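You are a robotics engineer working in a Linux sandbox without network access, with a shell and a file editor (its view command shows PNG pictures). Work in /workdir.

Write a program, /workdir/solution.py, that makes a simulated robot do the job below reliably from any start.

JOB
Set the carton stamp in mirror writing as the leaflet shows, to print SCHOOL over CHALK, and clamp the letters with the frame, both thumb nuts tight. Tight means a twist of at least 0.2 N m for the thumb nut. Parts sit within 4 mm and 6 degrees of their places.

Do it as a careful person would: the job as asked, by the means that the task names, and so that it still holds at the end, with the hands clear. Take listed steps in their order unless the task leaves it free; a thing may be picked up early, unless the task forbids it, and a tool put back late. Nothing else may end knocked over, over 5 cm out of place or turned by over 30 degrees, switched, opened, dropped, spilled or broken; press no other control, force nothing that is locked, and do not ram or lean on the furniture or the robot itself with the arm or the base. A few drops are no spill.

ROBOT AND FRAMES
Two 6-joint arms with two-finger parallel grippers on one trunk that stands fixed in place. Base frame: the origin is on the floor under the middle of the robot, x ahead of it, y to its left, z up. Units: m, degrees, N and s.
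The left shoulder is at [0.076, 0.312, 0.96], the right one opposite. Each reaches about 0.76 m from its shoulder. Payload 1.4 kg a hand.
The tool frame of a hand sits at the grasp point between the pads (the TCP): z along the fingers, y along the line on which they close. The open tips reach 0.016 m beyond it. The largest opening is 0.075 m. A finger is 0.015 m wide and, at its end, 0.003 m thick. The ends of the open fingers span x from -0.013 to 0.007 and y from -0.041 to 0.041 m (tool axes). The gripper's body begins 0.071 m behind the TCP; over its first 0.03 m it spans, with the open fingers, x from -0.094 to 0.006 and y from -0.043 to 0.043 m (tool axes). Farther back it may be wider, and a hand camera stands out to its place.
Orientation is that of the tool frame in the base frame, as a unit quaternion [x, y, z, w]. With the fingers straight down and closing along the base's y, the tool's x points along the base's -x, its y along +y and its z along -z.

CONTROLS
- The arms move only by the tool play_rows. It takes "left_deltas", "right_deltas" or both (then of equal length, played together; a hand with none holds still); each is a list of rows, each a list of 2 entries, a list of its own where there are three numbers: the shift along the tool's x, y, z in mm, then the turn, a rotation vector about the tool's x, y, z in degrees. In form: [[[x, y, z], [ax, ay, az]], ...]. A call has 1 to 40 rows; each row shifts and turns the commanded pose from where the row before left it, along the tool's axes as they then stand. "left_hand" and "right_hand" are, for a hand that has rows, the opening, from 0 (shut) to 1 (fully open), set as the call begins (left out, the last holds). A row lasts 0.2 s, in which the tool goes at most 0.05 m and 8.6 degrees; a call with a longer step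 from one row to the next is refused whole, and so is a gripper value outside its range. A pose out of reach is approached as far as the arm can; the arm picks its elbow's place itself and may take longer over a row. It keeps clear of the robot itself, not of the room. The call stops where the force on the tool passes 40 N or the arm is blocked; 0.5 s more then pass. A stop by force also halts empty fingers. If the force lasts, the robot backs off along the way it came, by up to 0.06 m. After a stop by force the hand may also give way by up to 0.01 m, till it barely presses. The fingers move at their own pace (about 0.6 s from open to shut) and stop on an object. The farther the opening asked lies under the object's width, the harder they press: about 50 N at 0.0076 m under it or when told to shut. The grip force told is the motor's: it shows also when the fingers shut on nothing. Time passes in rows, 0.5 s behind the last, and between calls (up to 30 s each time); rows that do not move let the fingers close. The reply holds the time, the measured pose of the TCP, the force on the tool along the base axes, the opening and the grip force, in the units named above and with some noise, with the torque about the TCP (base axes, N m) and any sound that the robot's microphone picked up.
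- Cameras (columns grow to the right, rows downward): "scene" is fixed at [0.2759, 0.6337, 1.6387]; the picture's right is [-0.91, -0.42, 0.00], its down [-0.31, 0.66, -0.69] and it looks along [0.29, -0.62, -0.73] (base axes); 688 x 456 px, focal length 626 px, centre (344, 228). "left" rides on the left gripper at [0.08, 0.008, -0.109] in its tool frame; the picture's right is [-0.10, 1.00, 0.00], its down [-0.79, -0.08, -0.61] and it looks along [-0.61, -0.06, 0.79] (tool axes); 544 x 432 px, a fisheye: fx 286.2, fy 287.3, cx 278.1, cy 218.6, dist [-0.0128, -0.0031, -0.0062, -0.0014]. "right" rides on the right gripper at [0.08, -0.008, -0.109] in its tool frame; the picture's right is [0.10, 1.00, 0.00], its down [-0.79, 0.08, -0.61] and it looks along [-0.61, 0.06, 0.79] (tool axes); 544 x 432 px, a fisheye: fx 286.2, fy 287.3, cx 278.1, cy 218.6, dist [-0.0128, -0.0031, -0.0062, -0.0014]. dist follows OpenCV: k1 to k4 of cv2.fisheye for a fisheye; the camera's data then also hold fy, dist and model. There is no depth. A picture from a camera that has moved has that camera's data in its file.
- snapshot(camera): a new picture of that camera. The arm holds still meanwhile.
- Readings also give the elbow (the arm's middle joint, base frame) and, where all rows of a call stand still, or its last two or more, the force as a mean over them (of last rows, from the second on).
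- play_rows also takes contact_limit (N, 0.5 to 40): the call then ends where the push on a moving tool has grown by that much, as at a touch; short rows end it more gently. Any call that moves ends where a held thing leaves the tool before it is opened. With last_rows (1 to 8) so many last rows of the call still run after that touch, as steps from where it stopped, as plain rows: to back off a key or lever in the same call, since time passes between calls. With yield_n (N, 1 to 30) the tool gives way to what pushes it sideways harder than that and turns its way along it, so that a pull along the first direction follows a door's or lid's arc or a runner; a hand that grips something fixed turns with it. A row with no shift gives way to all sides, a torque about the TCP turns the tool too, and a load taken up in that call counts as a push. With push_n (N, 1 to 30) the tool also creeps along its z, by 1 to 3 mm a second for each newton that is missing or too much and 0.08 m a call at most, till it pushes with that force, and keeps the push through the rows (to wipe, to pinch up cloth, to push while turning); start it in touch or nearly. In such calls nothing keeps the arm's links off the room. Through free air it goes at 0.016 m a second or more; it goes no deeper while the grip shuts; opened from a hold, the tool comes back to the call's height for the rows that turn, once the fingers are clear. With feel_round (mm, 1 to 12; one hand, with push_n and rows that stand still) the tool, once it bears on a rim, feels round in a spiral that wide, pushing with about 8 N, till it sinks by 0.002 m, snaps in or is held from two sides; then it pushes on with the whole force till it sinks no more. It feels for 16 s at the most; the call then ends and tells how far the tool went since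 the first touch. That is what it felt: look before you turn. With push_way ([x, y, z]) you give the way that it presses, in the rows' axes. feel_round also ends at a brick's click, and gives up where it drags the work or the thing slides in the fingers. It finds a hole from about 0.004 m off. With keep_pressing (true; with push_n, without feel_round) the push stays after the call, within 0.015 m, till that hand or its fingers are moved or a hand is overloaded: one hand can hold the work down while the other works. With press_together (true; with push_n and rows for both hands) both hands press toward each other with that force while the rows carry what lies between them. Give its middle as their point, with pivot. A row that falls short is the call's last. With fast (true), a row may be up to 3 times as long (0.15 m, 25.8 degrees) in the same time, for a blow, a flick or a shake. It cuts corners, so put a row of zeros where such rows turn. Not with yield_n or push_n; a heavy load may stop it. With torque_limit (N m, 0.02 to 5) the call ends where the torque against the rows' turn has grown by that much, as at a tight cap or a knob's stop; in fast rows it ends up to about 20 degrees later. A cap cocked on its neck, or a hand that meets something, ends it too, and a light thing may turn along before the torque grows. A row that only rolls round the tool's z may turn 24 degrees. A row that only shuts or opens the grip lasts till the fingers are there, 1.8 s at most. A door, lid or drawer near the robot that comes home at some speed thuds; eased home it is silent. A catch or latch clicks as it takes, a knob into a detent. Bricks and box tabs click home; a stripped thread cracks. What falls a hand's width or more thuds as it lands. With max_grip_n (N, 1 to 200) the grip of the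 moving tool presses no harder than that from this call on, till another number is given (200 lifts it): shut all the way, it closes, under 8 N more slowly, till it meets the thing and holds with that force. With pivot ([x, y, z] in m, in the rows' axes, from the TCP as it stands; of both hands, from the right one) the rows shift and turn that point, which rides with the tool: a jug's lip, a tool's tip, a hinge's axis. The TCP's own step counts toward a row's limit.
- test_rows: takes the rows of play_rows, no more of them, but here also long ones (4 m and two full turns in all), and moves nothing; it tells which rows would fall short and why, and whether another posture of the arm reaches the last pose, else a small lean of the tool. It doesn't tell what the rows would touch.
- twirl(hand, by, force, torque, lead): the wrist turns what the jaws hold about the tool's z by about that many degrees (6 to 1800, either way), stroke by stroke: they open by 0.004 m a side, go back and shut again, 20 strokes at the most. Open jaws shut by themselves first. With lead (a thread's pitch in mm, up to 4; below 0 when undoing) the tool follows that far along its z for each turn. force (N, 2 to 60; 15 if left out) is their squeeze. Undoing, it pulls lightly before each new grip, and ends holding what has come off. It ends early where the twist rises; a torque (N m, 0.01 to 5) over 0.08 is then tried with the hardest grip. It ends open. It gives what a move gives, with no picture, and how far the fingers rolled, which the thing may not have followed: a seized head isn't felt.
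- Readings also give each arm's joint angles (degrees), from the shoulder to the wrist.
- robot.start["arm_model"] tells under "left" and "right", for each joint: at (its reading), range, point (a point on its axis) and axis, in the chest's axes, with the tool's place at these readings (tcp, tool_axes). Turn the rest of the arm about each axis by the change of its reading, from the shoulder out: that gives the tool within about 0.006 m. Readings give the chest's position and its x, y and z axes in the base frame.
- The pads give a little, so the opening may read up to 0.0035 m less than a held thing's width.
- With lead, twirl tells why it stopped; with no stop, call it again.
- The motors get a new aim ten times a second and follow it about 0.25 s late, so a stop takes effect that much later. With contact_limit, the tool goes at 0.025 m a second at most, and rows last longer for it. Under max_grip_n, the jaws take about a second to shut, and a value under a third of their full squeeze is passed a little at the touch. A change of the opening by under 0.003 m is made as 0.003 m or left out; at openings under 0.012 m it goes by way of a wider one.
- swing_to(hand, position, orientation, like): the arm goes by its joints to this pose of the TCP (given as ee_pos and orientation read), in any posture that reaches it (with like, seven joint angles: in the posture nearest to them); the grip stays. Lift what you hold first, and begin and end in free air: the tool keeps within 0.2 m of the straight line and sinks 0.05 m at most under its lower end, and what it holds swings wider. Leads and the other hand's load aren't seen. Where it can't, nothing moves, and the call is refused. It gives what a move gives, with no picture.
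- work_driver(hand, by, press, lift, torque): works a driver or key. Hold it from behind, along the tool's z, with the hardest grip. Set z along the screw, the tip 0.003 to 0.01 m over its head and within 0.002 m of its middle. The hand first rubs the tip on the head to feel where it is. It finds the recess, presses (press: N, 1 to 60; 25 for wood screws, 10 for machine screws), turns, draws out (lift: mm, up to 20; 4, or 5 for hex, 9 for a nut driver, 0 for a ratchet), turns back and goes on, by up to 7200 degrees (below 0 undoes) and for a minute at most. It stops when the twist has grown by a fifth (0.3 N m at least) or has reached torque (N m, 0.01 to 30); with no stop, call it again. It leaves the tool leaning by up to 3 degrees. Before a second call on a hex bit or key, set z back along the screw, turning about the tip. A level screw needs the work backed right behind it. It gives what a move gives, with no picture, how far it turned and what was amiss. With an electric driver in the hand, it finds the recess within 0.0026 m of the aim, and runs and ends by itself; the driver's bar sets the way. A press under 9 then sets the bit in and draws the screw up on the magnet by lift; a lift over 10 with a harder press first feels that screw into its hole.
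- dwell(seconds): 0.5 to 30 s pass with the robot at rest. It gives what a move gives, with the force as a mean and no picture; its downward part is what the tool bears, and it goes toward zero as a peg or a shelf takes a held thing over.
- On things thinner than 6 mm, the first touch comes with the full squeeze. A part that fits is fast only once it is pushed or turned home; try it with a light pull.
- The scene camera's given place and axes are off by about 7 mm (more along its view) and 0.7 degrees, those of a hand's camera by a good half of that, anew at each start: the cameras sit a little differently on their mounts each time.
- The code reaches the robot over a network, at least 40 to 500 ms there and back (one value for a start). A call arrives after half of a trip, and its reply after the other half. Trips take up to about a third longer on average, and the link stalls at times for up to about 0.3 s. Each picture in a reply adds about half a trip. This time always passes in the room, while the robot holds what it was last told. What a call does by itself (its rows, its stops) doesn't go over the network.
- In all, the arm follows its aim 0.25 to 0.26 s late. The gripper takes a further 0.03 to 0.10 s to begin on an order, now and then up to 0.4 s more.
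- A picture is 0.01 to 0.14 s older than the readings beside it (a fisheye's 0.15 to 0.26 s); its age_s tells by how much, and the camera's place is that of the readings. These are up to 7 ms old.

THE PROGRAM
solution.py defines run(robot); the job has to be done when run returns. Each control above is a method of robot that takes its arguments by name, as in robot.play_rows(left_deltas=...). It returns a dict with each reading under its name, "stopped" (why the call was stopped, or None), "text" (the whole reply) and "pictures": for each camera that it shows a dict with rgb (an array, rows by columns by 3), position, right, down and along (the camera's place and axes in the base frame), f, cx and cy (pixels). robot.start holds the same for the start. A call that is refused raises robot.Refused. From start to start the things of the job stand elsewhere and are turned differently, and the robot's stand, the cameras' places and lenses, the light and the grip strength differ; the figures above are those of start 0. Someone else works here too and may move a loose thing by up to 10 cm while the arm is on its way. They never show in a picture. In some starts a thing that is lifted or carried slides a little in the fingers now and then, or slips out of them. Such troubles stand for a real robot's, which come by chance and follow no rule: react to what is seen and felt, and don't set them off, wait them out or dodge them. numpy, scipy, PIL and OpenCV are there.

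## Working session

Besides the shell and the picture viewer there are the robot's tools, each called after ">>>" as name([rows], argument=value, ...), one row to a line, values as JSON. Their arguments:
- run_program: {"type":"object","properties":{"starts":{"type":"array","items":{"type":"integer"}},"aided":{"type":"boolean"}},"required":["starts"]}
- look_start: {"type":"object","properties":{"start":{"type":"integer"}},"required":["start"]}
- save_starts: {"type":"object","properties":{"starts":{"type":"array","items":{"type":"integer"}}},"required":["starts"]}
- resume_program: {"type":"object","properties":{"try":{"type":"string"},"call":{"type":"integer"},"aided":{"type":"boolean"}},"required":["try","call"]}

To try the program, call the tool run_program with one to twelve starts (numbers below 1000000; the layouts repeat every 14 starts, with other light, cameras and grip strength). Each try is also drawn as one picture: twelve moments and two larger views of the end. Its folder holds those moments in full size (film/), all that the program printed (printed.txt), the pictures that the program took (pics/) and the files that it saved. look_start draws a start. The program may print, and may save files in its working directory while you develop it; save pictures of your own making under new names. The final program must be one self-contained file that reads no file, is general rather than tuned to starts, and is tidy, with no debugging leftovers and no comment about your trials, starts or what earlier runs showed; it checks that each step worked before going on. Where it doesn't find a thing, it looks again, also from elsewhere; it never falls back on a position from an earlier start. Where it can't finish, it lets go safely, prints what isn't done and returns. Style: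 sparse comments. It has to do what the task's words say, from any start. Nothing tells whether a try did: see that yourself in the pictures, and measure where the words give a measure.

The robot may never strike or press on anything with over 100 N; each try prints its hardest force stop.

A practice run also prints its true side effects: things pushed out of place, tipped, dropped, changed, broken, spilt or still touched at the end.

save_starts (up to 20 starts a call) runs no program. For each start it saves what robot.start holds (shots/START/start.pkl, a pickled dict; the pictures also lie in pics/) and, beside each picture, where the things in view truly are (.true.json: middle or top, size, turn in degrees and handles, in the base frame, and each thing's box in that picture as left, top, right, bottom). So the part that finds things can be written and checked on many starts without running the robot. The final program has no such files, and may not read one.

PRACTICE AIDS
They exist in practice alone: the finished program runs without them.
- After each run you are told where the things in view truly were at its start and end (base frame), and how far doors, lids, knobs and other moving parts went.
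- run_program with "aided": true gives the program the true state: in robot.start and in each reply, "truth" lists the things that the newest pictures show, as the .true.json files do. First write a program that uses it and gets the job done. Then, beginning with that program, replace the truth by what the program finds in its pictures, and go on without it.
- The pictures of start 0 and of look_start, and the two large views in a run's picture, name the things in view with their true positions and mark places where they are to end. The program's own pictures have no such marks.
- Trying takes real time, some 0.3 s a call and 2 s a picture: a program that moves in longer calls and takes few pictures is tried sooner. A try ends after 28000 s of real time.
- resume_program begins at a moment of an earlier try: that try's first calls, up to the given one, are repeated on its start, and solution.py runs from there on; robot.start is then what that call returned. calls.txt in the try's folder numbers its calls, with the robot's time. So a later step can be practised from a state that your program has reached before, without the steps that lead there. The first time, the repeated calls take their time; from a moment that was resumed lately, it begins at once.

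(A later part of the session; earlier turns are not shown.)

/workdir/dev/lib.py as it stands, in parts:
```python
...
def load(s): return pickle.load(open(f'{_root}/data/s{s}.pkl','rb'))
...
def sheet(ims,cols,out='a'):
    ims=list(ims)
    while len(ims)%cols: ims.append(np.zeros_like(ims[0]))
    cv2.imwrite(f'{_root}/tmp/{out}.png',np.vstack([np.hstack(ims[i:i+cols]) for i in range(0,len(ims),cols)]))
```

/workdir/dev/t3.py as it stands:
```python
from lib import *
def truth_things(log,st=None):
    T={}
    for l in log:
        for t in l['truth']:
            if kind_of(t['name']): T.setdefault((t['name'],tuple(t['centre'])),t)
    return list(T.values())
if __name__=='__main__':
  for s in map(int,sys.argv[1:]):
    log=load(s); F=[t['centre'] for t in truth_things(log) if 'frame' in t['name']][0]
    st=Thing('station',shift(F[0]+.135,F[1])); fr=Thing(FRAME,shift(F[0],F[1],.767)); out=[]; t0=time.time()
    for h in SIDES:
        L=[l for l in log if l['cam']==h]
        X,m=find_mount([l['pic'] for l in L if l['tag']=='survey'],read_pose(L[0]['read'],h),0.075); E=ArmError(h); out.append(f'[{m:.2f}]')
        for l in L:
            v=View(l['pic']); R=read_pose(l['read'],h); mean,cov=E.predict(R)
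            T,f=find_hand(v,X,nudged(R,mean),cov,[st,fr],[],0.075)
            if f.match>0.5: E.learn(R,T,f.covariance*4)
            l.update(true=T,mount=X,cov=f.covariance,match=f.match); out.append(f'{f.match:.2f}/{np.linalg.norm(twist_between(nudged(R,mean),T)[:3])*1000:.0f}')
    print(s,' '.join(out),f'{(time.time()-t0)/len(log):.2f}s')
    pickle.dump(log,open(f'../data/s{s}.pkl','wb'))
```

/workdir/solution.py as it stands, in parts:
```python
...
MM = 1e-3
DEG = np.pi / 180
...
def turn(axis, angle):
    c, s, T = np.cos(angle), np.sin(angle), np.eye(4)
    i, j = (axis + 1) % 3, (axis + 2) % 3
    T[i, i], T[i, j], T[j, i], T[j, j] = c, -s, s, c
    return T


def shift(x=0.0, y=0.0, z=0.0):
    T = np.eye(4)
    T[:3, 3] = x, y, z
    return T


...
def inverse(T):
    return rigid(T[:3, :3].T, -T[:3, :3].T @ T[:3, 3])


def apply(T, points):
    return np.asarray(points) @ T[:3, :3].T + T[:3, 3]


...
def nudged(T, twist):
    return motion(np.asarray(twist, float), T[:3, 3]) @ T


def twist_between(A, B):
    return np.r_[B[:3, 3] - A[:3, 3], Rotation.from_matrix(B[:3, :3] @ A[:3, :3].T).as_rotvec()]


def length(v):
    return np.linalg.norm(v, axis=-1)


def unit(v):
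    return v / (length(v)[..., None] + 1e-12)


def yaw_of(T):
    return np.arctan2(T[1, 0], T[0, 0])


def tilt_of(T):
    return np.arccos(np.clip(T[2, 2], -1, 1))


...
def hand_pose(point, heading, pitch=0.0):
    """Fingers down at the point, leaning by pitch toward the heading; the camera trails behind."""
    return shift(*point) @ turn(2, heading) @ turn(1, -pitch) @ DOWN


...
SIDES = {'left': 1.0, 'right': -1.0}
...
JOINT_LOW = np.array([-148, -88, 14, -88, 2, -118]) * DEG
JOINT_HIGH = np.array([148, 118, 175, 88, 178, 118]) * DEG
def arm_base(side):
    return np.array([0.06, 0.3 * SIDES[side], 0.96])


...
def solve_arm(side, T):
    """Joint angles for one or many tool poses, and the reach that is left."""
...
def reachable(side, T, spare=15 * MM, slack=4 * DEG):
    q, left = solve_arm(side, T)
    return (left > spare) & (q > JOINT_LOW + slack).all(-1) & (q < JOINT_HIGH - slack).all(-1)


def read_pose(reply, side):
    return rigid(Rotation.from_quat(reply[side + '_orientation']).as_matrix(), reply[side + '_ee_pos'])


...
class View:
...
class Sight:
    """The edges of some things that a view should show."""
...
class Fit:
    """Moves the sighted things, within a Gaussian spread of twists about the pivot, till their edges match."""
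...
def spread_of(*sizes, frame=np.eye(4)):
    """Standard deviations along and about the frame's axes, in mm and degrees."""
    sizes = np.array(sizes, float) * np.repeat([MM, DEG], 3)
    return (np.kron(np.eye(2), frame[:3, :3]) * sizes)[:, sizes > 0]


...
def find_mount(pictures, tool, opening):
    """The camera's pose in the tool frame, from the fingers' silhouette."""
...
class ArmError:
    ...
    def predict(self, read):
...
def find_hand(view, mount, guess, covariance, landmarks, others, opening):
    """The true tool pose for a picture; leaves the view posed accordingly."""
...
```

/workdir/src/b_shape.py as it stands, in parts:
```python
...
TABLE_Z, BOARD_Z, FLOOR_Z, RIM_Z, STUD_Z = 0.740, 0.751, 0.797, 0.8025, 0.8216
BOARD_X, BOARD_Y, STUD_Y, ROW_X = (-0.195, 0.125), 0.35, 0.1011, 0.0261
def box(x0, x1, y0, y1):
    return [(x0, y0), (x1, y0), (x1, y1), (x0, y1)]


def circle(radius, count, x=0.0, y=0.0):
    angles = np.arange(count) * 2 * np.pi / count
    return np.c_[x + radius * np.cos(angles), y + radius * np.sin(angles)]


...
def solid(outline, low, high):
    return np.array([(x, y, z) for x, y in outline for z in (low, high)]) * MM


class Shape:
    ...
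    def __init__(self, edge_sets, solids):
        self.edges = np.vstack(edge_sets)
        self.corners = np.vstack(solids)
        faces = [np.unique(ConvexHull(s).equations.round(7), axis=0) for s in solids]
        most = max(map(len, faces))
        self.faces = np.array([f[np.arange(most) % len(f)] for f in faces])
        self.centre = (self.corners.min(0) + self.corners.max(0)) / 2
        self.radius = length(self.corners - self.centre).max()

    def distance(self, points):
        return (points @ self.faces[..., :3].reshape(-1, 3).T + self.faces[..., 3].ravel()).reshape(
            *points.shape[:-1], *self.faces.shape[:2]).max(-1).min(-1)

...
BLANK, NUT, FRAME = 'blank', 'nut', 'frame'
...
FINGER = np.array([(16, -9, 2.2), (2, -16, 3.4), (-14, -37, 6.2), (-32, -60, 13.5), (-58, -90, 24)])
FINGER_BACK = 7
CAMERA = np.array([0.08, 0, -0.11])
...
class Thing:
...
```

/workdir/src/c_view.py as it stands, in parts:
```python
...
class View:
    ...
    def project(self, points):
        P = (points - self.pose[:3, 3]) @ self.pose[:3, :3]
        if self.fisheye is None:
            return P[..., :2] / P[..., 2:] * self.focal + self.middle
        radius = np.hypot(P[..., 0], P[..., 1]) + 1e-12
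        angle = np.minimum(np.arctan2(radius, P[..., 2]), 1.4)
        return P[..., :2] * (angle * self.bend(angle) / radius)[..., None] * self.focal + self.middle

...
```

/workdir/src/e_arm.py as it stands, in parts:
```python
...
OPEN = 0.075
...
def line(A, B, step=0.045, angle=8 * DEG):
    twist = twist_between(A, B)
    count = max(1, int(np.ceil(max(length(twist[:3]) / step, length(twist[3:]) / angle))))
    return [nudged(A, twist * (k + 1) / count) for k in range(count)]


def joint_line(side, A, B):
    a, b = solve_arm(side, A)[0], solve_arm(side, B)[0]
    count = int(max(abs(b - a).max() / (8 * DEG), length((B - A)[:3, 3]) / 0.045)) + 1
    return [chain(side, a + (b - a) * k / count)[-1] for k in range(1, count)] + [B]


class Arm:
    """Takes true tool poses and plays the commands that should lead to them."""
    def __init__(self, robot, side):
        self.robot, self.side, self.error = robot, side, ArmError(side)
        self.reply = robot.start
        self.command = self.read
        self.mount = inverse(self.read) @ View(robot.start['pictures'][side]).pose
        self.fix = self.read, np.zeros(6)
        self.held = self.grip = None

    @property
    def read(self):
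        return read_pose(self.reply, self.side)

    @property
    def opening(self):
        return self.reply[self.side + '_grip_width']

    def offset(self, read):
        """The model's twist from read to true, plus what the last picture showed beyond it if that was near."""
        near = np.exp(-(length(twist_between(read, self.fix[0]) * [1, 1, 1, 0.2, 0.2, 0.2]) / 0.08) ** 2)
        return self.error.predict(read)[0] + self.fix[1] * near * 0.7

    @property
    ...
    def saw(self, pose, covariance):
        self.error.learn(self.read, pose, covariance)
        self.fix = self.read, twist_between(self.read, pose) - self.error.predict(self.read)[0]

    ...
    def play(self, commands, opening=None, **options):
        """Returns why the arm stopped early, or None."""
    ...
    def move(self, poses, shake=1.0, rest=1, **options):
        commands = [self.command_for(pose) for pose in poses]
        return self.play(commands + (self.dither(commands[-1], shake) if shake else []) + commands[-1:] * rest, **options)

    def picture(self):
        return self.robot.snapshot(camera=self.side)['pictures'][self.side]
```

View /workdir/tmp/a.png

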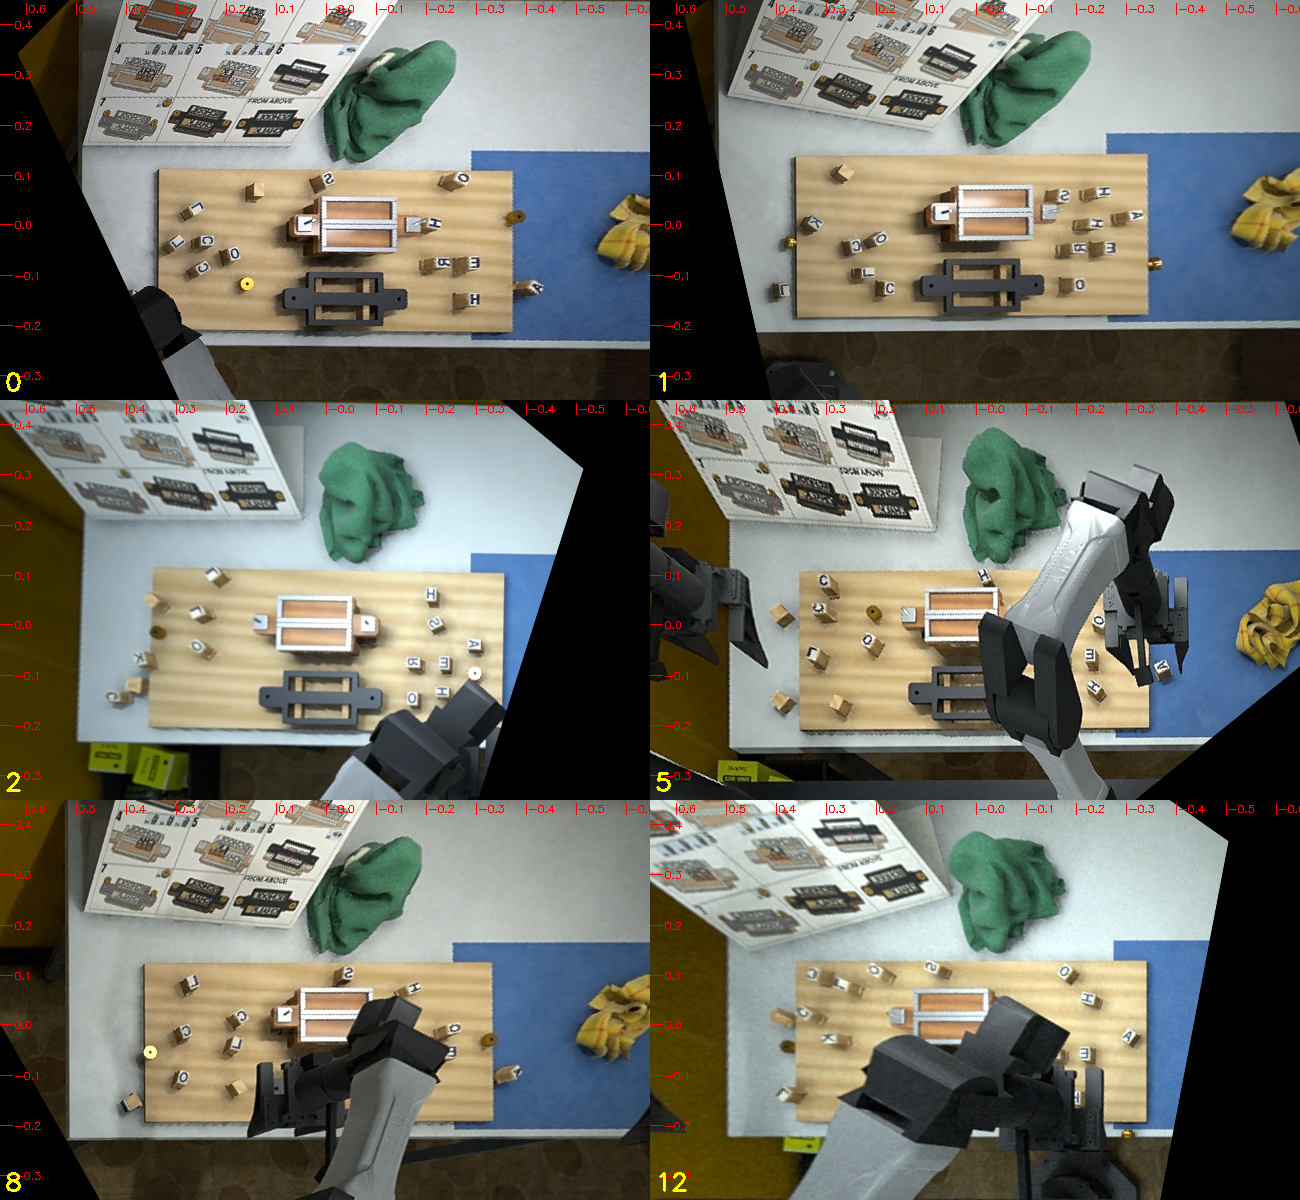

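```bash
cd /workdir && python - <<'E'
import re
p='src/b_shape.py'; s=open(p).read()
s=s.replace("""        self.edges = np.vstack(edge_sets)
        self.corners""","""        self.edges, self.solids = np.vstack(edge_sets), solids
        self.corners""")
s=s.replace("""    def distance(self, points):
        return self.shape.distance""","""    @property
    def lowest(self):
        return apply(self.pose, self.shape.corners)[:, 2].min()

    def distance(self, points):
        return self.shape.distance""")
open(p,'w').write(s)
p='src/e_arm.py'; s=open(p).read()
s=s.replace("""        self.command = self.read
        self.mount""","""        self.command = self.home = self.read
        self.mount""")
s=s.replace("""    def picture(self):""","""    def settle(self, goal, tolerance=1.5 * MM, tries=3):
        \"\"\"Goes to a goal in free air, taking out what the command is off by.\"\"\"
        for _ in range(tries):
            stopped = self.move(line(self.pose, goal, 0.02))
            if stopped:
                return stopped
            miss = twist_between(self.command, self.read)
            self.command = nudged(self.command, miss * (0.6 if length(miss[:3]) < 4 * MM else 0.9))
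            if length(miss[:3]) < tolerance:
                break
        return None

    def picture(self):""")
open(p,'w').write(s)
E
cat > src/f_plan.py <<'E'
# ---------------------------------------------------------------- planning

def hand_cloud(opening):
    """Points round a hand, with more room the farther they are from its tips."""
    points = []
    for z in (16, 11, 5, -2, -9, -16, -24, -32, -45, -58):
        front, thick = (np.interp(-z, -FINGER[:, 0], FINGER[:, k]) for k in (1, 2))
        room = (16 - z) * 0.05
        points += [(x, s * (opening / MM / 2 + y), z) for x in np.linspace(front - room, min(FINGER_BACK, 21 - z) + room, 3 - int(front / 18))
                   for y in (0, thick + room) for s in (-1, 1)]
    points += itertools.product(np.linspace(-98, 10, 7), np.linspace(-47, 47, 6), [-67])
    points += itertools.product((-100, 14), np.linspace(-66, 66, 7), (-100, -140))
    points += list(CAMERA / MM + 24 * unit(np.array(list(itertools.product((-1, 0, 1), (-1, 0, 1), (0, 1))))))
    return np.array(points) * MM


# Leaflet and cloths stand beyond the board: their keep-out blocks, from the holder's middle.
SURROUNDINGS = [solid(box(135, 500, -300, 100), 740, 810), solid(box(-300, 500, -700, -490), 740, 810),
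                *(solid(box(150 + 10 * k, 500, 50, 650), 740, 770 + 30 * k) for k in range(10))]


class Ground:
    """Height map of what a hand has to keep clear of; what is clear can be left straight up."""
    CELL, SIZE, MARGINS = 2 * MM, (450, 700), (2, 4, 8, 16)

    def __init__(self, station, things):
        self.corner = station.pose[:2, 3] - np.array(self.SIZE) * self.CELL / 2
        heights = np.full(self.SIZE, TABLE_Z, np.float32)
        solids = [apply(t.pose, s) for t in [station, *things] for s in t.shape.solids] + [apply(station.pose, s) for s in SURROUNDINGS]
        for s in sorted(solids, key=lambda s: s[:, 2].max()):
            cv2.fillConvexPoly(heights, cv2.convexHull(self.cells(s)[:, ::-1].copy()), s[:, 2].max())
        self.heights = {m: cv2.dilate(heights, cv2.getStructuringElement(cv2.MORPH_ELLIPSE, (m + 1, m + 1))) for m in (0, *self.MARGINS)}

    def cells(self, points):
        return np.clip(np.rint((points[..., :2] - self.corner) / self.CELL).astype(np.int32), 0, np.array(self.SIZE, np.int32) - 1)

    def under(self, points, margin=0):
        cells = self.cells(points)
        return self.heights[margin][cells[..., 0], cells[..., 1]]

    def clearance(self, poses, cloud, margin):
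        points = cloud @ poses[..., :3, :3].swapaxes(-1, -2) + poses[..., None, :3, 3]
        return (points[..., 2] - self.under(points, margin)).min(-1)


HOVER = shift(z=0.04)


def strain(side, poses, ground=None, opening=None):
    """How awkward tool poses are: 0 is easy, 1 is worth a detour, inf is impossible."""
    cost = np.full(poses.shape[:-2], np.inf)
    steep = poses[..., 2, 2] < -0.6
    steep[steep] = reachable(side, poses[steep]) & reachable(side, HOVER @ poses[steep], spare=6 * MM, slack=2 * DEG)
    poses = poses[steep]
    q, spare = solve_arm(side, poses)
    price = (0.4 * np.exp(-spare / 0.025) + 0.4 * np.exp(-np.minimum(q - JOINT_LOW, JOINT_HIGH - q).min(-1) / (6 * DEG))
             + 0.25 * (poses[:, 2, 0] + 0.3) ** 2 + 1.5 * poses[:, 2, 1] ** 2)
    if ground:
        tight, cloud = np.ones(len(poses), bool), hand_cloud(opening)
        for margin, toll in ((8, 0.4), (4, 1.5), (2, np.inf)):
            tight[tight] = ground.clearance(poses[tight], cloud, margin) < 0.5 * MM
            price[tight] += toll
    cost[steep] = price
    return cost


STEP = 7.5 * DEG
PINCH = shift(2 * MM, 0, -11.5 * MM)
PLAY = 13 * MM


def grasps(kind):
    """Tool poses in a thing's frame, by way of closing and by angle of approach, and the width for each way.

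    The first two ways hold a block off its middle, so that the fingers don't touch its neighbour in the row."""
    if kind == NUT:
        ways = [((0, 0, 9.7), heading, 25.5) for heading in (90, -90)]
    else:
        ways = [((0, y, 17), heading, 26) for y in (5.5, 0) for heading in (90, -90)] + [((0, 0, 17), heading, 20) for heading in (0, 180)]
    return (np.array([[hand_pose(np.array(point) * MM, heading * DEG, k * STEP) @ PINCH for k in range(48)] for point, heading, _ in ways]),
            [width * MM for *_, width in ways])


def twins(kind, pose):
    """All poses in which a thing is the same."""
    count = 24 if kind == NUT else 2 if kind in (BLANK, 'H', 'O') else 1
    return np.array([pose @ turn(2, 2 * np.pi * k / count) for k in range(count)])


def free_spots(station, ground, count=14):
    """Well spread places on the board to set a thing down."""
    grid = apply(station.pose, [(x, y, BOARD_Z) for x in np.arange(-0.16, 0.1, 0.015) for y in np.arange(-0.315, 0.32, 0.015)
                                if abs(y) > 0.14])
    for room in (30, 20, 10):
        ring = np.c_[circle(room * MM, 12), np.zeros(12)]
        free = grid[(ground.under(grid[:, None] + np.vstack([ring, ring / 2]), 16) < BOARD_Z + MM).all(1)]
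        if len(free) > 2 * count:
            break
    spots = list(free[np.argsort(np.hypot(free[:, 0], free[:, 1]))[:1]])
    while 0 < len(spots) < count:
        spots.append(free[np.argmax(length(free[:, None] - spots).min(1) * (0.8 - np.hypot(free[:, 0], free[:, 1])))])
    return spots


def plan(thing, goals, station, ground):
    """The first transfer on the best way to one of the goals, by way of the board where one hand can't do it alone.

    Gives the side, the thing's pose as grasped, the grasp, its width, the pose to bring it to and whether that is a goal."""
    holds, widths = grasps(thing.kind)

    def costs(poses, ground):
        return np.stack([np.stack([strain(side, poses[:, None] @ way, ground, width + PLAY) for way, width in zip(holds, widths)], 1)
                         for side in SIDES], 1)

    def best(table):
        return np.unravel_index(np.argmin(table), table.shape)

    starts = twins(thing.kind, thing.pose)
    here = costs(starts, ground)
    final = costs(goals, None)
    final[:, :, 2:] = final[..., 6:] = np.inf
    onward = finish = final.min(0)
    if (here + finish).min() > 1.2:
        rests = [np.eye(4)]
        if tilt_of(thing.pose) > 100 * DEG:
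            rests += [shift(z=0.0127 if thing.kind == NUT else 0.0098) @ turn(0, s * np.pi / 2) @ shift(z=-0.01) for s in (-1, 1)]
        nodes = np.array([shift(*spot) @ turn(2, yaw) @ rest for spot in free_spots(station, ground)
                          for yaw in np.arange(0, 360, 20) * DEG for rest in rests]).reshape(-1, 4, 4)
        there = costs(nodes, ground)
        leans = np.arange(-3, 4)
        put = np.array([np.roll(there, -k, -1) + 0.15 * k ** 2 for k in leans])
        for _ in range(3 if len(nodes) else 0):
            rest = put + 1 + (there + onward).min((1, 2, 3))[:, None, None, None]
            onward = np.minimum(finish, rest.min((0, 1)))
    if not np.isfinite((here + onward).min()):
        return None
    start, *grasp = best(here + onward)
    arm, way, angle = grasp
    last = finish[arm, way, angle] <= onward[arm, way, angle]
    if last:
        target = goals[np.argmin(final[:, arm, way, angle])]
    else:
        lean, node = best(rest[..., arm, way, angle])
        target = nodes[node] @ holds[way, (angle + leans[lean]) % 48] @ inverse(holds[way, angle])
        target = shift(z=BOARD_Z - Thing(thing.kind, target).lowest) @ target
    return list(SIDES)[arm], starts[start], holds[way, angle], widths[way], target, last


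def within_reach(side, pose):
    inward = unit((arm_base(side) - pose[:3, 3]) * (1, 1, 0))
    for _ in range(40):
        if solve_arm(side, pose)[1] > 5 * MM:
            break
        pose = shift(*inward * 3 * MM) @ pose
    return pose


def route(side, start, goal, ground, cloud):
    """Up, across at the lowest safe height, and down."""
    for height in np.arange(min(start[2, 3], goal[2, 3]), 1.05, 0.01):
        a, b = (within_reach(side, shift(z=max(0, height - T[2, 3])) @ T) for T in (start, goal))
        across = joint_line(side, a, b)
        if ground.clearance(np.array(line(a, across[0], 0.01) + [T for pair in zip(across, across[1:]) for T in line(*pair, 0.015)]),
                            cloud, 16).min() > 14 * MM:
            break
    return line(start, a, 0.025) + [a] + across + [b] + line(b, goal, 0.025)


E
cat > src/h_job.py <<'E'
# ---------------------------------------------------------------- handling things

class Mishap(Exception):
    pass


class Hands:
    """Looks, picks and puts, and keeps track of where things are."""

    def __init__(self, robot):
        self.arms = {side: Arm(robot, side) for side in SIDES}
        self.station = self.frame = None
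        self.things, self.busy = [], None

    def ground(self, *without):
        return Ground(self.station, [t for t in [self.frame, *self.things] if t not in without])

    def others(self, *without):
        return [t for t in [self.station, self.frame, *self.things] if t not in without]

    def look(self, arm, picture=None):
        view = View(picture or arm.picture())
        if arm.held:
            arm.held.pose = arm.pose @ arm.grip
        marks = [t for t in (self.station, self.frame) if t is not arm.held]
        pose, fit = find_hand(view, arm.mount, arm.pose, arm.error.predict(arm.read)[1], marks, self.others(*marks), arm.opening)
        view.match = fit.match
        if fit.match > 0.4:
            arm.saw(pose, fit.covariance * 4)
        view.hand.pose = arm.pose if fit.match <= 0.4 else pose
        view.pose = view.hand.pose @ arm.mount
        return view

    def refit(self, view, thing, spread, search=800):
        """Corrects a thing's pose; tells how well it matches."""
        for number in (search, 0):
            fit = Fit([Sight(view, [thing], self.others(thing))], thing.centre, spread, number, (4, 3, 2, 1.5) if number else (2, 1.5))
            thing.pose = fit.motion @ thing.pose
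        return fit.match

    def look_at_held(self, arm):
        view, thing = self.look(arm), arm.held
        thing.pose = view.hand.pose @ arm.grip
        match = self.refit(view, thing, spread_of(2, 0.7, 2, 1, 5, 1, frame=view.hand.pose))
        arm.grip = inverse(view.hand.pose) @ thing.pose
        return match

    def check(self, arm, stopped):
        if stopped:
            raise Mishap(f'the {arm.side} arm stopped: {stopped}')

    def travel(self, arm, goal, opening=None, ignore=None):
        if self.busy not in (arm, None):
            self.park()
        self.busy = arm
        cloud = hand_cloud(max(arm.opening, opening or 0))
        if arm.held:
            cloud = np.vstack([cloud, apply(arm.grip, arm.held.shape.corners)])
        path = route(arm.side, arm.pose, within_reach(arm.side, goal), self.ground(arm.held), cloud)
        self.check(arm, arm.move(path, shake=0, rest=2, opening=opening))

    def park(self):
        if self.busy:
            self.travel(self.busy, self.busy.home)
        self.busy = None

    def pick(self, arm, thing, grasp, width):
        self.travel(arm, HOVER @ thing.pose @ grasp, width + PLAY)
        match = self.refit(self.look(arm), thing, spread_of(4, 4, 1, 1.5, 1.5, 5))
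        self.note('pick', arm, thing, match)
        self.check(arm, arm.settle(thing.pose @ grasp, 2 * MM))
        grip = inverse(arm.pose) @ thing.pose
        self.check(arm, arm.play([arm.command] * 3, opening=0))
        self.note('shut', arm, thing, twist_between(inverse(grasp), grip) * U)
        if not width - 4.5 * MM < arm.opening < width + 7 * MM:
            arm.play([arm.command] * 2, opening=width + PLAY)
            raise Mishap(f'missed the {thing.kind}')
        arm.held, arm.grip = thing, inverse(grasp)

    def release(self, arm, play=PLAY):
        thing = arm.held
        thing.pose = arm.pose @ arm.grip
        arm.held = None
        arm.play([arm.read] * 3, opening=arm.opening + play)
        self.check(arm, arm.move(line(arm.pose, HOVER @ arm.pose, 0.012), shake=0, rest=2))

    def put(self, arm, pose):
        thing = arm.held
        self.travel(arm, shift(z=0.025) @ pose @ inverse(arm.grip))
        g = arm.grip
        match = self.look_at_held(arm)
        self.note('put', arm, thing, match, twist_between(g, arm.grip) * U)
        self.check(arm, arm.move(line(arm.pose, shift(z=-1.5 * MM) @ pose @ inverse(arm.grip), 0.012)))
        self.release(arm)
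        self.note('down', arm, thing, twist_between(pose, thing.pose) * U)
        thing.pose = shift(*thing.pose[:2, 3], BOARD_Z) @ turn(2, yaw_of(thing.pose))


# ---------------------------------------------------------------- the job

ROWS = [(ROW_X, ['S', 'C', 'H', 'O', 'O', 'L']), (-ROW_X, ['C', 'H', 'A', 'L', 'K', BLANK])]
PITCH = 0.0202


class Job(Hands):
    def fetch(self, kind, goals):
        """Gets a thing of that kind into a hand that can bring it to one of the goals."""
        while True:
            thing = min((t for t in self.things if t.kind == kind and t not in self.done), key=lambda t: length(t.centre - goals[0, :3, 3]))
            step = plan(thing, goals, self.station, self.ground(thing))
            if step is None:
                raise Mishap(f'no way to take the {kind}')
            side, thing.pose, grasp, width, target, last = step
            arm = self.arms[side]
            self.pick(arm, thing, grasp, width)
            if last:
                return arm, target
            self.put(arm, target)

    def set_block(self, kind, x, slot):
        place = self.station.pose @ shift(x, (slot - 2.5) * PITCH, FLOOR_Z)
        heel = shift(-0.016)
        arm, leaning = self.fetch(kind, np.array([place @ heel @ turn(1, -lean * DEG) @ inverse(heel) for lean in (10, 14, 18, 22, 26)]))
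        block = arm.held

        def hand(x, y, z):
            return shift(x * MM, y * MM, z * MM) @ leaning @ inverse(arm.grip)

        def state(tag):
            self.note(tag, arm, block, twist_between(leaning @ heel, arm.pose @ arm.grip @ heel) * U)

        self.travel(arm, hand(5, 7, 42))
        g = arm.grip
        match = self.look_at_held(arm)
        self.note('over', arm, block, match, twist_between(g, arm.grip) * U)
        self.check(arm, arm.settle(hand(6, 5, 9), 2 * MM))
        state('low')
        if slot == 5:
            self.check(arm, arm.move([hand(6, -3, 9)]))
            state('beside')
            self.check(arm, arm.move([hand(6, -3, 2), hand(6, -3, -4)], shake=0))
        else:
            self.check(arm, arm.move([hand(6, 5, 2), hand(6, 5, -4)], shake=0))
        state('floor')
        self.check(arm, arm.move([hand(1, 0, -4), hand(-4, -4, -4)]))
        state('home')
        self.look_at_held(arm)
        state('seen')
        self.release(arm, 10 * MM)
        block.pose = place
        match = self.refit(self.look(arm), block, spread_of(1.5, 2, 2, 4, 4, 3))
        self.note('set', arm, block, match, twist_between(place, block.pose) * U)
        self.done.append(block)


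E
cat > dev/y.py <<'E'
import pickle, time
np.set_printoptions(precision=1,suppress=True,linewidth=170)
U=np.repeat([1e3,1/DEG],3)
def kind_of(n): return NUT if 'nut' in n else BLANK if 'blank' in n else FRAME if 'frame' in n else n[7].upper() if 'letter' in n else None
def aim(h,P,d,t=0,pitch=0):
    az=np.arctan2(P[1]-0.3*SIDES[h],P[0]-0.06)
    for p in range(pitch,60,3):
        T=hand_pose(P,az+t*DEG,p*DEG)@shift(z=-d)
        if reachable(h,T): return T
def extra(r): return [l for l in r['text'].split('\n') if not l.startswith(('left','right','time_s','chest','truth')) and len(l)<400]
class Y(Job):
    def __init__(s,robot):
        super().__init__(robot); s.log=[]; s.done=[]; s.truth=[]; s.robot=robot
        snap=robot.snapshot
        class R:
            def __getattr__(r,n): return getattr(robot,n)
            def snapshot(r,**k):
                o=snap(**k); s.truth=o.get('truth',[]); return o
        for a in s.arms.values(): a.robot=R()
    def setup(s,F=None):
        robot=s.robot; T={(t['name'],tuple(t['centre'])):t for t in robot.start.get('truth',[])}
        F=s.F=np.array(F or [t['centre'] for t in robot.start['truth'] if t['name']=='clamp frame'][0])
        s.station=Thing('station',shift(F[0]+.135,F[1])); s.frame=Thing(FRAME,shift(F[0],F[1],.767))
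        for h,a in s.arms.items():
            P=[]
            for dx,dy in [(0.0,0.33),(0.16,0.33),(0.02,0.19)]:
                s.travel(a,aim(h,np.r_[F[:2]+(dx,dy*SIDES[h]),.76],.15),OPEN); P.append((a.picture(),a.reply)); T.update({(t['name'],tuple(t['centre'])):t for t in s.truth})
            a.mount,m=find_mount([p for p,r in P],read_pose(P[0][1],h),.075)
            for p,a.reply in P: s.look(a,p)
        for t in T.values():
            k=kind_of(t['name'])
            if k and k!=FRAME and t['tilt']<3:
                s.things.append(Thing(k,shift(*t['centre'][:2],t['foot_top_z'][0])@turn(2,(t['yaw']+90)*DEG)))
                if k!=NUT and t['foot_top_z'][0]>.79: s.done.append(s.things[-1])
    def look(s,arm,picture=None):
        p=picture or arm.picture(); v=super().look(arm,p); s.v=v
        s.log.append(dict(cam=arm.side,tag='',pic=p,true=v.hand.pose,mount=arm.mount,read={k:x for k,x in arm.reply.items() if k not in('pictures','truth')},things=[(t.kind,t.pose) for t in s.others()])); return v
    def note(s,tag,arm,t,*more):
        tr=''
        if tag in('pick','set','seen','frame','nut'):
            c=t.centre; near=[u for u in s.truth if kind_of(u['name'])==t.kind and length(np.array(u['centre'])-c)<.03]
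            tr=[f"true-est {(np.array(u['centre'])-c)*1e3} yaw {(u['yaw']+90-yaw_of(t.pose)/DEG+180)%360-180:.0f} tilt {u['tilt']} rel {(np.array(u['centre'])-s.station.pose[:3,3])*1e3}" for u in near][:1]
            s.log[-1].update(tag=tag,things=[(t.kind,t.pose) for t in s.others()])
        print(f"{arm.reply['time_s']:.0f} #{len(s.log)-1} {tag} {arm.side[0]} {t.kind} m{s.v.match:.2f} o{arm.opening*1e3:.1f}",*[f'{m:.2f}' if np.ndim(m)==0 and not isinstance(m,str) else m for m in more],*tr,*extra(arm.reply))
    def save(s): pickle.dump(s.log,open('log.pkl','wb'))
E
cat > dev/e8.py <<'E'
def run(robot):
    j=Y(robot)
    try:
        j.setup()
        for x,row in ROWS:
            for k,kind in enumerate(row): j.set_block(kind,x,k)
        j.park()
    except Mishap as e: print('MISHAP',e)
    finally: j.save()
E
cat > build.sh <<'E'
#!/bin/bash
cd /workdir; cat src/*.py dev/y.py dev/$1.py > solution.py; python -m py_compile solution.py
E
./build.sh e8 && cd dev && cat > p1.py <<'E'
from lib import *
import json
for s in map(int,sys.argv[1:]):
    log=load(s); from t3 import truth_things
    TT=truth_things(log); F=[t['centre'] for t in TT if 'frame' in t['name']][0]
    st=Thing('station',shift(F[0]+.135,F[1])); fr=Thing(FRAME,shift(F[0],F[1],.767))
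    things=[Thing(kind_of(t['name']),shift(*t['centre'][:2],t['foot_top_z'][0])@turn(2,(t['yaw']+90)*DEG)) for t in TT if kind_of(t['name'])!=FRAME and t['tilt']<3]
    done=[]; out=[]; t0=time.time()
    for x,row in ROWS:
        for slot,kind in enumerate(row):
            place=st.pose@shift(x,(slot-2.5)*PITCH,FLOOR_Z); heel=shift(-.016)
            goals=np.array([place @ heel @ turn(1, -lean * DEG) @ inverse(heel) for lean in (10, 14, 18, 22, 26)])
            c=[t for t in things if t.kind==kind and t not in done]
            if not c: continue
            t=c[0]; o=kind[0]+':'
            for n in range(5):
                r=plan(t,goals,st,Ground(st,[u for u in things+[fr] if u is not t]))
                if r is None: o+='NONE'; break
                side,P,g,w,target,last=r; o+=f'{side[0]}{np.arcsin(-(P@g)[2,0])/DEG:.0f}'; t.pose=target if not last else place
                if last: o+=f'/{tilt_of(target)/DEG:.0f}'; break
                if tilt_of(target)>.01: o+='~'; t.pose=shift(*target[:2,3],.751)@turn(2,yaw_of(target))
            done.append(t); out.append(o)
    print(s,F[:2],' '.join(out),f'{time.time()-t0:.1f}s')
E
OMP_NUM_THREADS=1 OPENBLAS_NUM_THREADS=1 python p1.py 0 1 2 3 4 5 6 7 8 9 10 11 12 13
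```

```text
0 [0.42, -0.12] S:NONE C:l23r30/10 H:r30/10 O:l38/26 O:r38/10 L:l38/18 C:r38/10 H:r23/10 A:r8/10 L:l23r30/10 K:l30/18 b:l38r30/10 1.2s
1 [0.47, -0.02] S:NONE C:l15r38/22 H:r38/22 O:l38/26 O:r38/26 L:l30/22 C:l38/18 H:r38/14 A:r38/14 L:l15l38/14 K:l38/14 b:l53l38/14 1.2s
2 [0.42, -0.17] S:r30/10 C:l23r23/10 H:r23/10 O:l23r30/10 O:r30/10 L:l38/26 H:r38r15/10 A:r23/10 L:l45r15/10 K:l38/18 b:l38/14 1.4s
3 [0.42, -0.02] S:r23r30/14 C:l38/18 H:r38/14 O:l38/14 O:r38/14 L:l38/14 C:l45r23/10 H:r38/10 A:r30r30/10 L:l30/10 K:l30l30/10 b:l23/10 1.4s
4 [0.47, -0.17] S:r30r23/18 C:l53r30/18 H:r23/18 O:l23r30/18 O:r45r30/18 L:l30r30/18 C:r38/10 H:r23/10 A:r23/10 L:l30r30/10 K:NONE 1.6s
5 [0.37, -0.02] S:r30/10 C:l30l37/10 H:NONE O:l30/10 O:r38/10 L:l30/10 C:l23r30/10 H:r23/10 A:r15r23/10 b:l23/10 1.3s
6 [0.42, -0.17] S:r0/10 C:l23r23/10 H:r30/14 O:l45r30/10 O:r30/10 L:l23r30/10 C:r53r15/10 H:r30/10 A:r15/10 L:l30r23/10 K:l38/18 b:l38/14 1.7s
7 [0.47, -0.12] S:r53r38/18 C:l53r38/18 H:r53r30/18 O:l53r38/18 O:r15/26 L:r38/22 C:l15r30/10 H:r30/10 A:r8/14 L:l30r30/10 b:l38/18 1.3s
8 [0.42, -0.07] S:NONE C:l38/22 H:r38/10 O:l38/18 O:r38/14 L:l38/14 C:l38/18 H:r23/10 L:l38r38/10 b:l30/10 0.7s
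9 [0.42, -0.12] S:r38r23/10 C:l23r30/10 H:r30/10 O:l38/26 O:r23/14 L:l38r30/14 C:l38/22 H:r30/10 A:r23/10 L:l15r23/10 K:l45r23/10 b:l38/10 1.6s
10 [0.37, -0.02] S:r23/10 C:l38/10 H:r30r30/10 O:l30/10 O:r38/10 L:l30/10 C:l38r23/10 H:NONE A:r15r23/10 L:l15l23/10 K:l23/10 b:l23/10 1.6s
11 [0.42, -0.07] S:r38r23/14 C:l15r38/10 H:r38r30/14 O:l30/22 O:r38/14 L:l38/14 C:l38/18 H:r23/10 A:r8/10 L:l38/10 K:l38r30/10 b:l30/10 1.2s
12 [0.37, -0.12] S:NONE C:l23r23/10 H:r23/10 O:l38/14 O:r38/10 L:l30r23/10 C:l30r23/10 H:r15/10 A:r23/10 L:l38/10 K:l38/10 1.5s
13 [0.42, -0.17] S:r15/10 C:l23r23/10 H:r30/10 O:r38/10 O:r0/14 L:l23r30/10 C:l30r23/10 H:r38/10 A:r38r23/10 L:l45r23/10 K:l53r23/10 1.8s
```

```bash
cd /workdir/dev && cat > p2.py <<'E'
from lib import *
from t3 import truth_things
for s,kind in [(0,'S'),(1,'S'),(4,'K'),(5,'H'),(8,'S'),(10,'H'),(12,'S')]:
    log=load(s); TT=truth_things(log); F=[t['centre'] for t in TT if 'frame' in t['name']][0]
    st=Thing('station',shift(F[0]+.135,F[1])); fr=Thing(FRAME,shift(F[0],F[1],.767))
    things=[Thing(kind_of(t['name']),shift(*t['centre'][:2],t['foot_top_z'][0])@turn(2,(t['yaw']+90)*DEG)) for t in TT if kind_of(t['name'])!=FRAME and t['tilt']<3]
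    t=max((t for t in things if t.kind==kind),key=lambda t:t.pose[0,3]); G=Ground(st,[u for u in things+[fr] if u is not t])
    print(s,kind,t.pose[:3,3]*1e3,'rel',(t.pose[:3,3]-st.pose[:3,3])[:2]*1e3,f'yaw {yaw_of(t.pose)/DEG:.0f}','near',sorted(round(length(u.centre-t.centre)*1e3) for u in things)[1:3])
    H,W=grasps(kind)
    for side in SIDES:
      for dy in (0,-10,10,-20,20,-30,30):
        for roll in (0,-12,12):
          for w in range(2,6):
            P=t.pose@turn(2,dy*DEG)@shift(z=.017)@turn(1 if w<4 else 0,roll*DEG)@shift(z=-.017)
            c=strain(side,P@H[w],G,W[w]+PLAY)
            if c.min()<3 and abs(dy)/10+abs(roll)/12<=2: print(f'    {side[0]} dy{dy} roll{roll} w{w} a{np.argmin(c)*7.5} c{c.min():.1f}',end=';')
    print()
E
OMP_NUM_THREADS=1 OPENBLAS_NUM_THREADS=1 python p2.py | sed 's/    //g'
```

```text
0 S [649. -81. 751.] rel [94. 39.] yaw 23 near [132, 179]

1 S [ 641. -172.  751.] rel [  36. -152.] yaw -10 near [76, 82]
r dy0 roll-12 w2 a37.5 c0.2;r dy0 roll-12 w3 a345.0 c0.4;r dy0 roll12 w4 a30.0 c0.2;r dy-10 roll-12 w2 a37.5 c0.2;r dy-10 roll12 w4 a30.0 c0.5;r dy10 roll0 w4 a30.0 c0.6;r dy10 roll12 w4 a37.5 c0.1;r dy-20 roll0 w2 a45.0 c0.1;r dy20 roll0 w4 a30.0 c0.1;
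4 K [693.   1. 751.] rel [ 88. 171.] yaw 139 near [56, 160]

5 H [596. -53. 751.] rel [ 91. -33.] yaw -155 near [155, 214]
r dy0 roll-12 w5 a30.0 c2.1;r dy-10 roll-12 w5 a30.0 c0.6;r dy10 roll-12 w5 a30.0 c2.1;r dy-20 roll0 w5 a30.0 c2.0;
8 S [ 645. -109.  751.] rel [ 90. -39.] yaw -8 near [132, 210]
r dy10 roll12 w4 a30.0 c0.7;
10 H [ 598. -142.  751.] rel [  93. -122.] yaw 12 near [122, 130]
r dy0 roll0 w4 a37.5 c0.0;r dy0 roll-12 w2 a15.0 c0.2;r dy0 roll-12 w3 a7.5 c0.2;r dy0 roll-12 w4 a37.5 c0.1;r dy0 roll12 w4 a37.5 c0.1;r dy-10 roll0 w4 a37.5 c0.0;r dy-10 roll-12 w2 a30.0 c0.2;r dy-10 roll-12 w3 a352.5 c0.2;r dy-10 roll-12 w4 a30.0 c0.5;r dy-10 roll12 w4 a37.5 c0.1;r dy10 roll0 w4 a37.5 c0.0;r dy10 roll-12 w2 a7.5 c0.2;r dy10 roll-12 w3 a22.5 c0.2;r dy10 roll-12 w4 a37.5 c0.1;r dy10 roll12 w4 a37.5 c0.1;r dy-20 roll0 w2 a37.5 c0.6;r dy-20 roll0 w3 a337.5 c0.8;r dy-20 roll0 w4 a37.5 c0.0;r dy20 roll0 w4 a37.5 c0.0;
12 S [606. -66. 751.] rel [101.  54.] yaw -113 near [110, 177]
r dy0 roll12 w2 a22.5 c0.7;r dy10 roll12 w2 a22.5 c0.3;r dy10 roll12 w5 a22.5 c2.2;r dy-20 roll0 w5 a30.0 c2.1;r dy20 roll0 w2 a30.0 c0.2;
```

```bash
cd /workdir/dev && cat > p3.py <<'E'
from lib import *
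from t3 import truth_things
for s,kind,side,ws in [(0,'S','right',[4]),(4,'K','left',[2,3,4,5]),(8,'S','right',[4])]:
    log=load(s); TT=truth_things(log); F=[t['centre'] for t in TT if 'frame' in t['name']][0]
    st=Thing('station',shift(F[0]+.135,F[1])); fr=Thing(FRAME,shift(F[0],F[1],.767))
    things=[Thing(kind_of(t['name']),shift(*t['centre'][:2],t['foot_top_z'][0])@turn(2,(t['yaw']+90)*DEG)) for t in TT if kind_of(t['name'])!=FRAME and t['tilt']<3]
    t=max((t for t in things if t.kind==kind),key=lambda t:t.pose[0,3]); G=Ground(st,[u for u in things+[fr] if u is not t])
    H,W=grasps(kind); print(s,[(u.kind,(u.pose[:2,3]-st.pose[:2,3])*1e3) for u in things if u.pose[1,3]>st.pose[1,3] and s==4])
    for w in ws:
      for a in range(2,8):
        T=t.pose@H[w,a]; q,sp=solve_arm(side,T); c=hand_cloud(W[w]+PLAY); P=apply(T,c); cl=P[:,2]-G.under(P,2); k=np.argmin(cl)
        if sp>-.01: print(' ',w,a*7.5,q/DEG,f'spare {sp*1e3:.0f} clear {cl[k]*1e3:.0f}',c[k]*1e3,(P[k]-st.pose[:3,3])*1e3)
E
OMP_NUM_THREADS=1 OPENBLAS_NUM_THREADS=1 python p3.py; ls ../runs/011_start2/film ../runs/011_start2/*.png
```

```text
0 []
  4 30.0 [20.16 84.82 13.76 51.45 88.58 -2.46] spare -5 clear -3 [  9.4  32.4 -32. ] [ 52.23  56.47 799.97]
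  4 37.5 [20.04 68.07 50.68 23.79 88.2  -2.35] spare 27 clear -13 [  9.    28.76 -24.  ] [ 54.84  53.62 789.47]
  4 45.0 [19.93 61.81 67.53  5.7  87.83 -2.17] spare 56 clear -26 [ 93.86  13.86 -96.14] [-43.87  -4.47 776.33]
  4 52.5 [ 19.81  58.83  79.18 -10.47  87.47  -1.94] spare 82 clear -45 [ 93.86  13.86 -96.14] [-43.74  -4.41 757.48]
4 [('C', array([ 71., 224.])), ('O', array([-127.,  399.])), ('L', array([-30., 374.])), ('C', array([-135.,  240.])), ('L', array([-82., 226.])), ('K', array([ 88., 171.])), ('nut', array([ 51., 327.]))]
  5 52.5 [-22.24  83.46  28.03  17.53 104.78  11.68] spare 4 clear 1 [  9.    28.76 -24.  ] [ 80.56 215.57 780.88]
8 []
  4 30.0 [ 20.41  84.57  13.76  54.75 103.76  25.1 ] spare -1 clear -3 [  9.4 -32.4 -32. ] [ 54.18 -66.68 799.97]
  4 37.5 [ 21.52  67.62  50.93  27.72 107.46  24.19] spare 27 clear -12 [ 96.97   0.   -93.03] [-50.77 -19.22 790.68]
  4 45.0 [ 22.64  61.96  66.29  11.04 111.13  22.73] spare 53 clear -31 [ 96.97   0.   -93.03] [-52.5  -18.97 771.93]
  4 52.5 [ 23.75  59.21  77.17  -4.32 114.67  20.64] spare 77 clear -49 [ 96.97   0.   -93.03] [-51.78 -19.07 753.11]
../runs/011_start2/film.png

../runs/011_start2/film:
00_0s.png
01_12s.png
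02_18s.png
03_34s.png
04_40s.png
05_51s.png
06_56s.png
07_69s.png
08_76s.png
09_88s.png
10_94s.png
11_103s.png
```

```bash
cd /workdir && cat > dev/e9.py <<'E'
def run(robot):
    j=Y(robot); j.setup(); a=j.arms['right']; S=j.station.pose[:3,3]
    j.things=[]
    for pitch in (50,62,74,86):
        # camera over the holder's middle bar end / frame
        T=hand_pose((0,0,0),20*DEG,pitch*DEG); c=apply(T,CAMERA); spot=j.F+(0,-.085,0); spot[2]=.775
        G=shift(*(spot-c))@T
        if not reachable('right',G): print('unreach',pitch); continue
        j.travel(a,shift(z=.06)@G,0.03); j.look(a); a.settle(shift(z=.045)@G); j.look(a)
        out=[]
        for h in (30,22,15,8,0):
            a.move([shift(z=h*MM)@G]); out.append((apply(a.pose,CAMERA)[2]-.775)*1e3)
        v=j.look(a); print(pitch,np.array(out),(apply(a.pose,CAMERA)-spot)*1e3,'cam',(v.pose[:3,3]-spot)*1e3,'tip',(apply(a.pose,[.005,0,.016])-S)*1e3,f'{v.match:.2f}',extra(a.reply))
        p=robot.snapshot(camera='scene')
        a.move([shift(z=.06)@G],shake=0)
    j.save()
E
./build.sh e9
```

```text
(no output)
```

>>> run_program(starts=[3], aided=true)

```text
start 3: the program ran to its end; ended at 110 s after 66 calls; force stops 1, the hardest at 40 N; side effects: none; picture: runs/012_start3/film.png
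truly, at the start (base frame, m): letter s block middle [0.588, -0.271, 0.766], turned -8.0 degrees; letter c block middle [0.532, 0.303, 0.766], turned -7.0 degrees; letter h block middle [0.651, -0.189, 0.766], turned 48.0 degrees; letter o block middle [0.487, 0.32, 0.766], turned 27.0 degrees; letter o block middle [0.408, -0.201, 0.766], turned 9.0 degrees; letter l block middle [0.447, 0.201, 0.766], turned -86.0 degrees; letter c block middle [0.631, 0.225, 0.766], turned -159.0 degrees; letter h block middle [0.637, -0.261, 0.766], turned -20.0 degrees; letter a block middle [0.566, -0.362, 0.766], turned 38.0 degrees; letter l block middle [0.517, 0.37, 0.755], turned -21.0 degrees; letter k block middle [0.606, 0.313, 0.766], turned 96.0 degrees; blank block middle [0.483, 0.252, 0.764], turned 82.0 degrees; clamp frame middle [0.42, -0.02, 0.771], turned -90.0 degrees; thumb nut middle [0.473, 0.368, 0.747], turned 19.0 degrees; thumb nut middle [0.406, -0.353, 0.758], turned 58.0 degrees; letter e block middle [0.49, -0.26, 0.766], turned -90.0 degrees
truly, at the end (base frame, m): letter s block middle [0.588, -0.271, 0.766], turned -8.0 degrees; letter c block middle [0.532, 0.303, 0.766], turned -7.0 degrees; letter h block middle [0.651, -0.189, 0.766], turned 48.0 degrees; letter o block middle [0.487, 0.32, 0.766], turned 27.0 degrees; letter o block middle [0.408, -0.201, 0.766], turned 9.0 degrees; letter l block middle [0.447, 0.201, 0.766], turned -86.0 degrees; letter c block middle [0.631, 0.225, 0.766], turned -159.0 degrees; letter h block middle [0.637, -0.261, 0.766], turned -20.0 degrees; letter a block middle [0.566, -0.362, 0.766], turned 38.0 degrees; letter l block middle [0.517, 0.37, 0.755], turned -21.0 degrees; letter k block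 middle [0.606, 0.313, 0.766], turned 96.0 degrees; blank block middle [0.483, 0.252, 0.764], turned 82.0 degrees; clamp frame middle [0.425, -0.021, 0.771], turned -87.0 degrees; thumb nut middle [0.473, 0.368, 0.747], turned 19.0 degrees; thumb nut middle [0.406, -0.353, 0.758], turned 58.0 degrees; carton stamp mount middle [0.555, -0.021, 0.787], turned -90.0 degrees
50 [41.8 37.8 34.3 31.6 27.1] [11.6 31.9 29.2] cam [21.4 33.6 33.1] tip [  9.2   9.5 800.9] 0.46 []
62 [29.6 21.8 18.2 14.3 11.7] [11.   6.5 11.7] cam [20.5  6.6 16.9] tip [ 12.9 -28.5 802.9] 0.30 []
74 [29.9 21.3 16.3 12.5  6.7] [3.3 0.2 6.7] cam [11.8  0.  13.3] tip [  0.9 -36.4 821.4] 0.24 []
86 [29.  22.8 20.2 15.1 11.5] [ 6.6 -1.8 11.2] cam [13.5 -2.8 19.5] tip [ -7.8 -43.7 857.5] 0.55 ['stops so far: 1, the hardest at 40 N', 'stopped in row 4 (right hand): the force on the tool passed its limit at 40 N (the readings are from after the stop); the commanded pose is now the measured one']
```

```bash
cd /workdir && ls runs/012_start3/pics | grep -v json | grep scene; cd dev && python - <<'E'
from lib import *
import json
log=pickle.load(open('../runs/012_start3/log.pkl','rb'))
fs=sorted(glob.glob('../runs/012_start3/pics/*scene.png'))[-4:]
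ims=[]
for f in fs:
    im=cv2.imread(f); d=json.load(open(f[:-4]+'.json')); d=d.get('camera',d)
    try:
        v=View(dict(d,rgb=im)); c=np.int32(v.project(np.array([.45,-.1,.82])))
    except Exception as e: print(e,d); break
    im=cv2.copyMakeBorder(im,100,100,100,100,0)[c[1]+20:c[1]+180,c[0]:c[0]+200]
    ims.append(cv2.resize(np.clip((im/255.)**.6*255,0,255).astype(np.uint8),None,fx=3,fy=3,interpolation=cv2.INTER_CUBIC))
sheet(ims,2)
E
```

```text
000_scene.png
033_scene.png
049_scene.png
064_scene.png
081_scene.png
```

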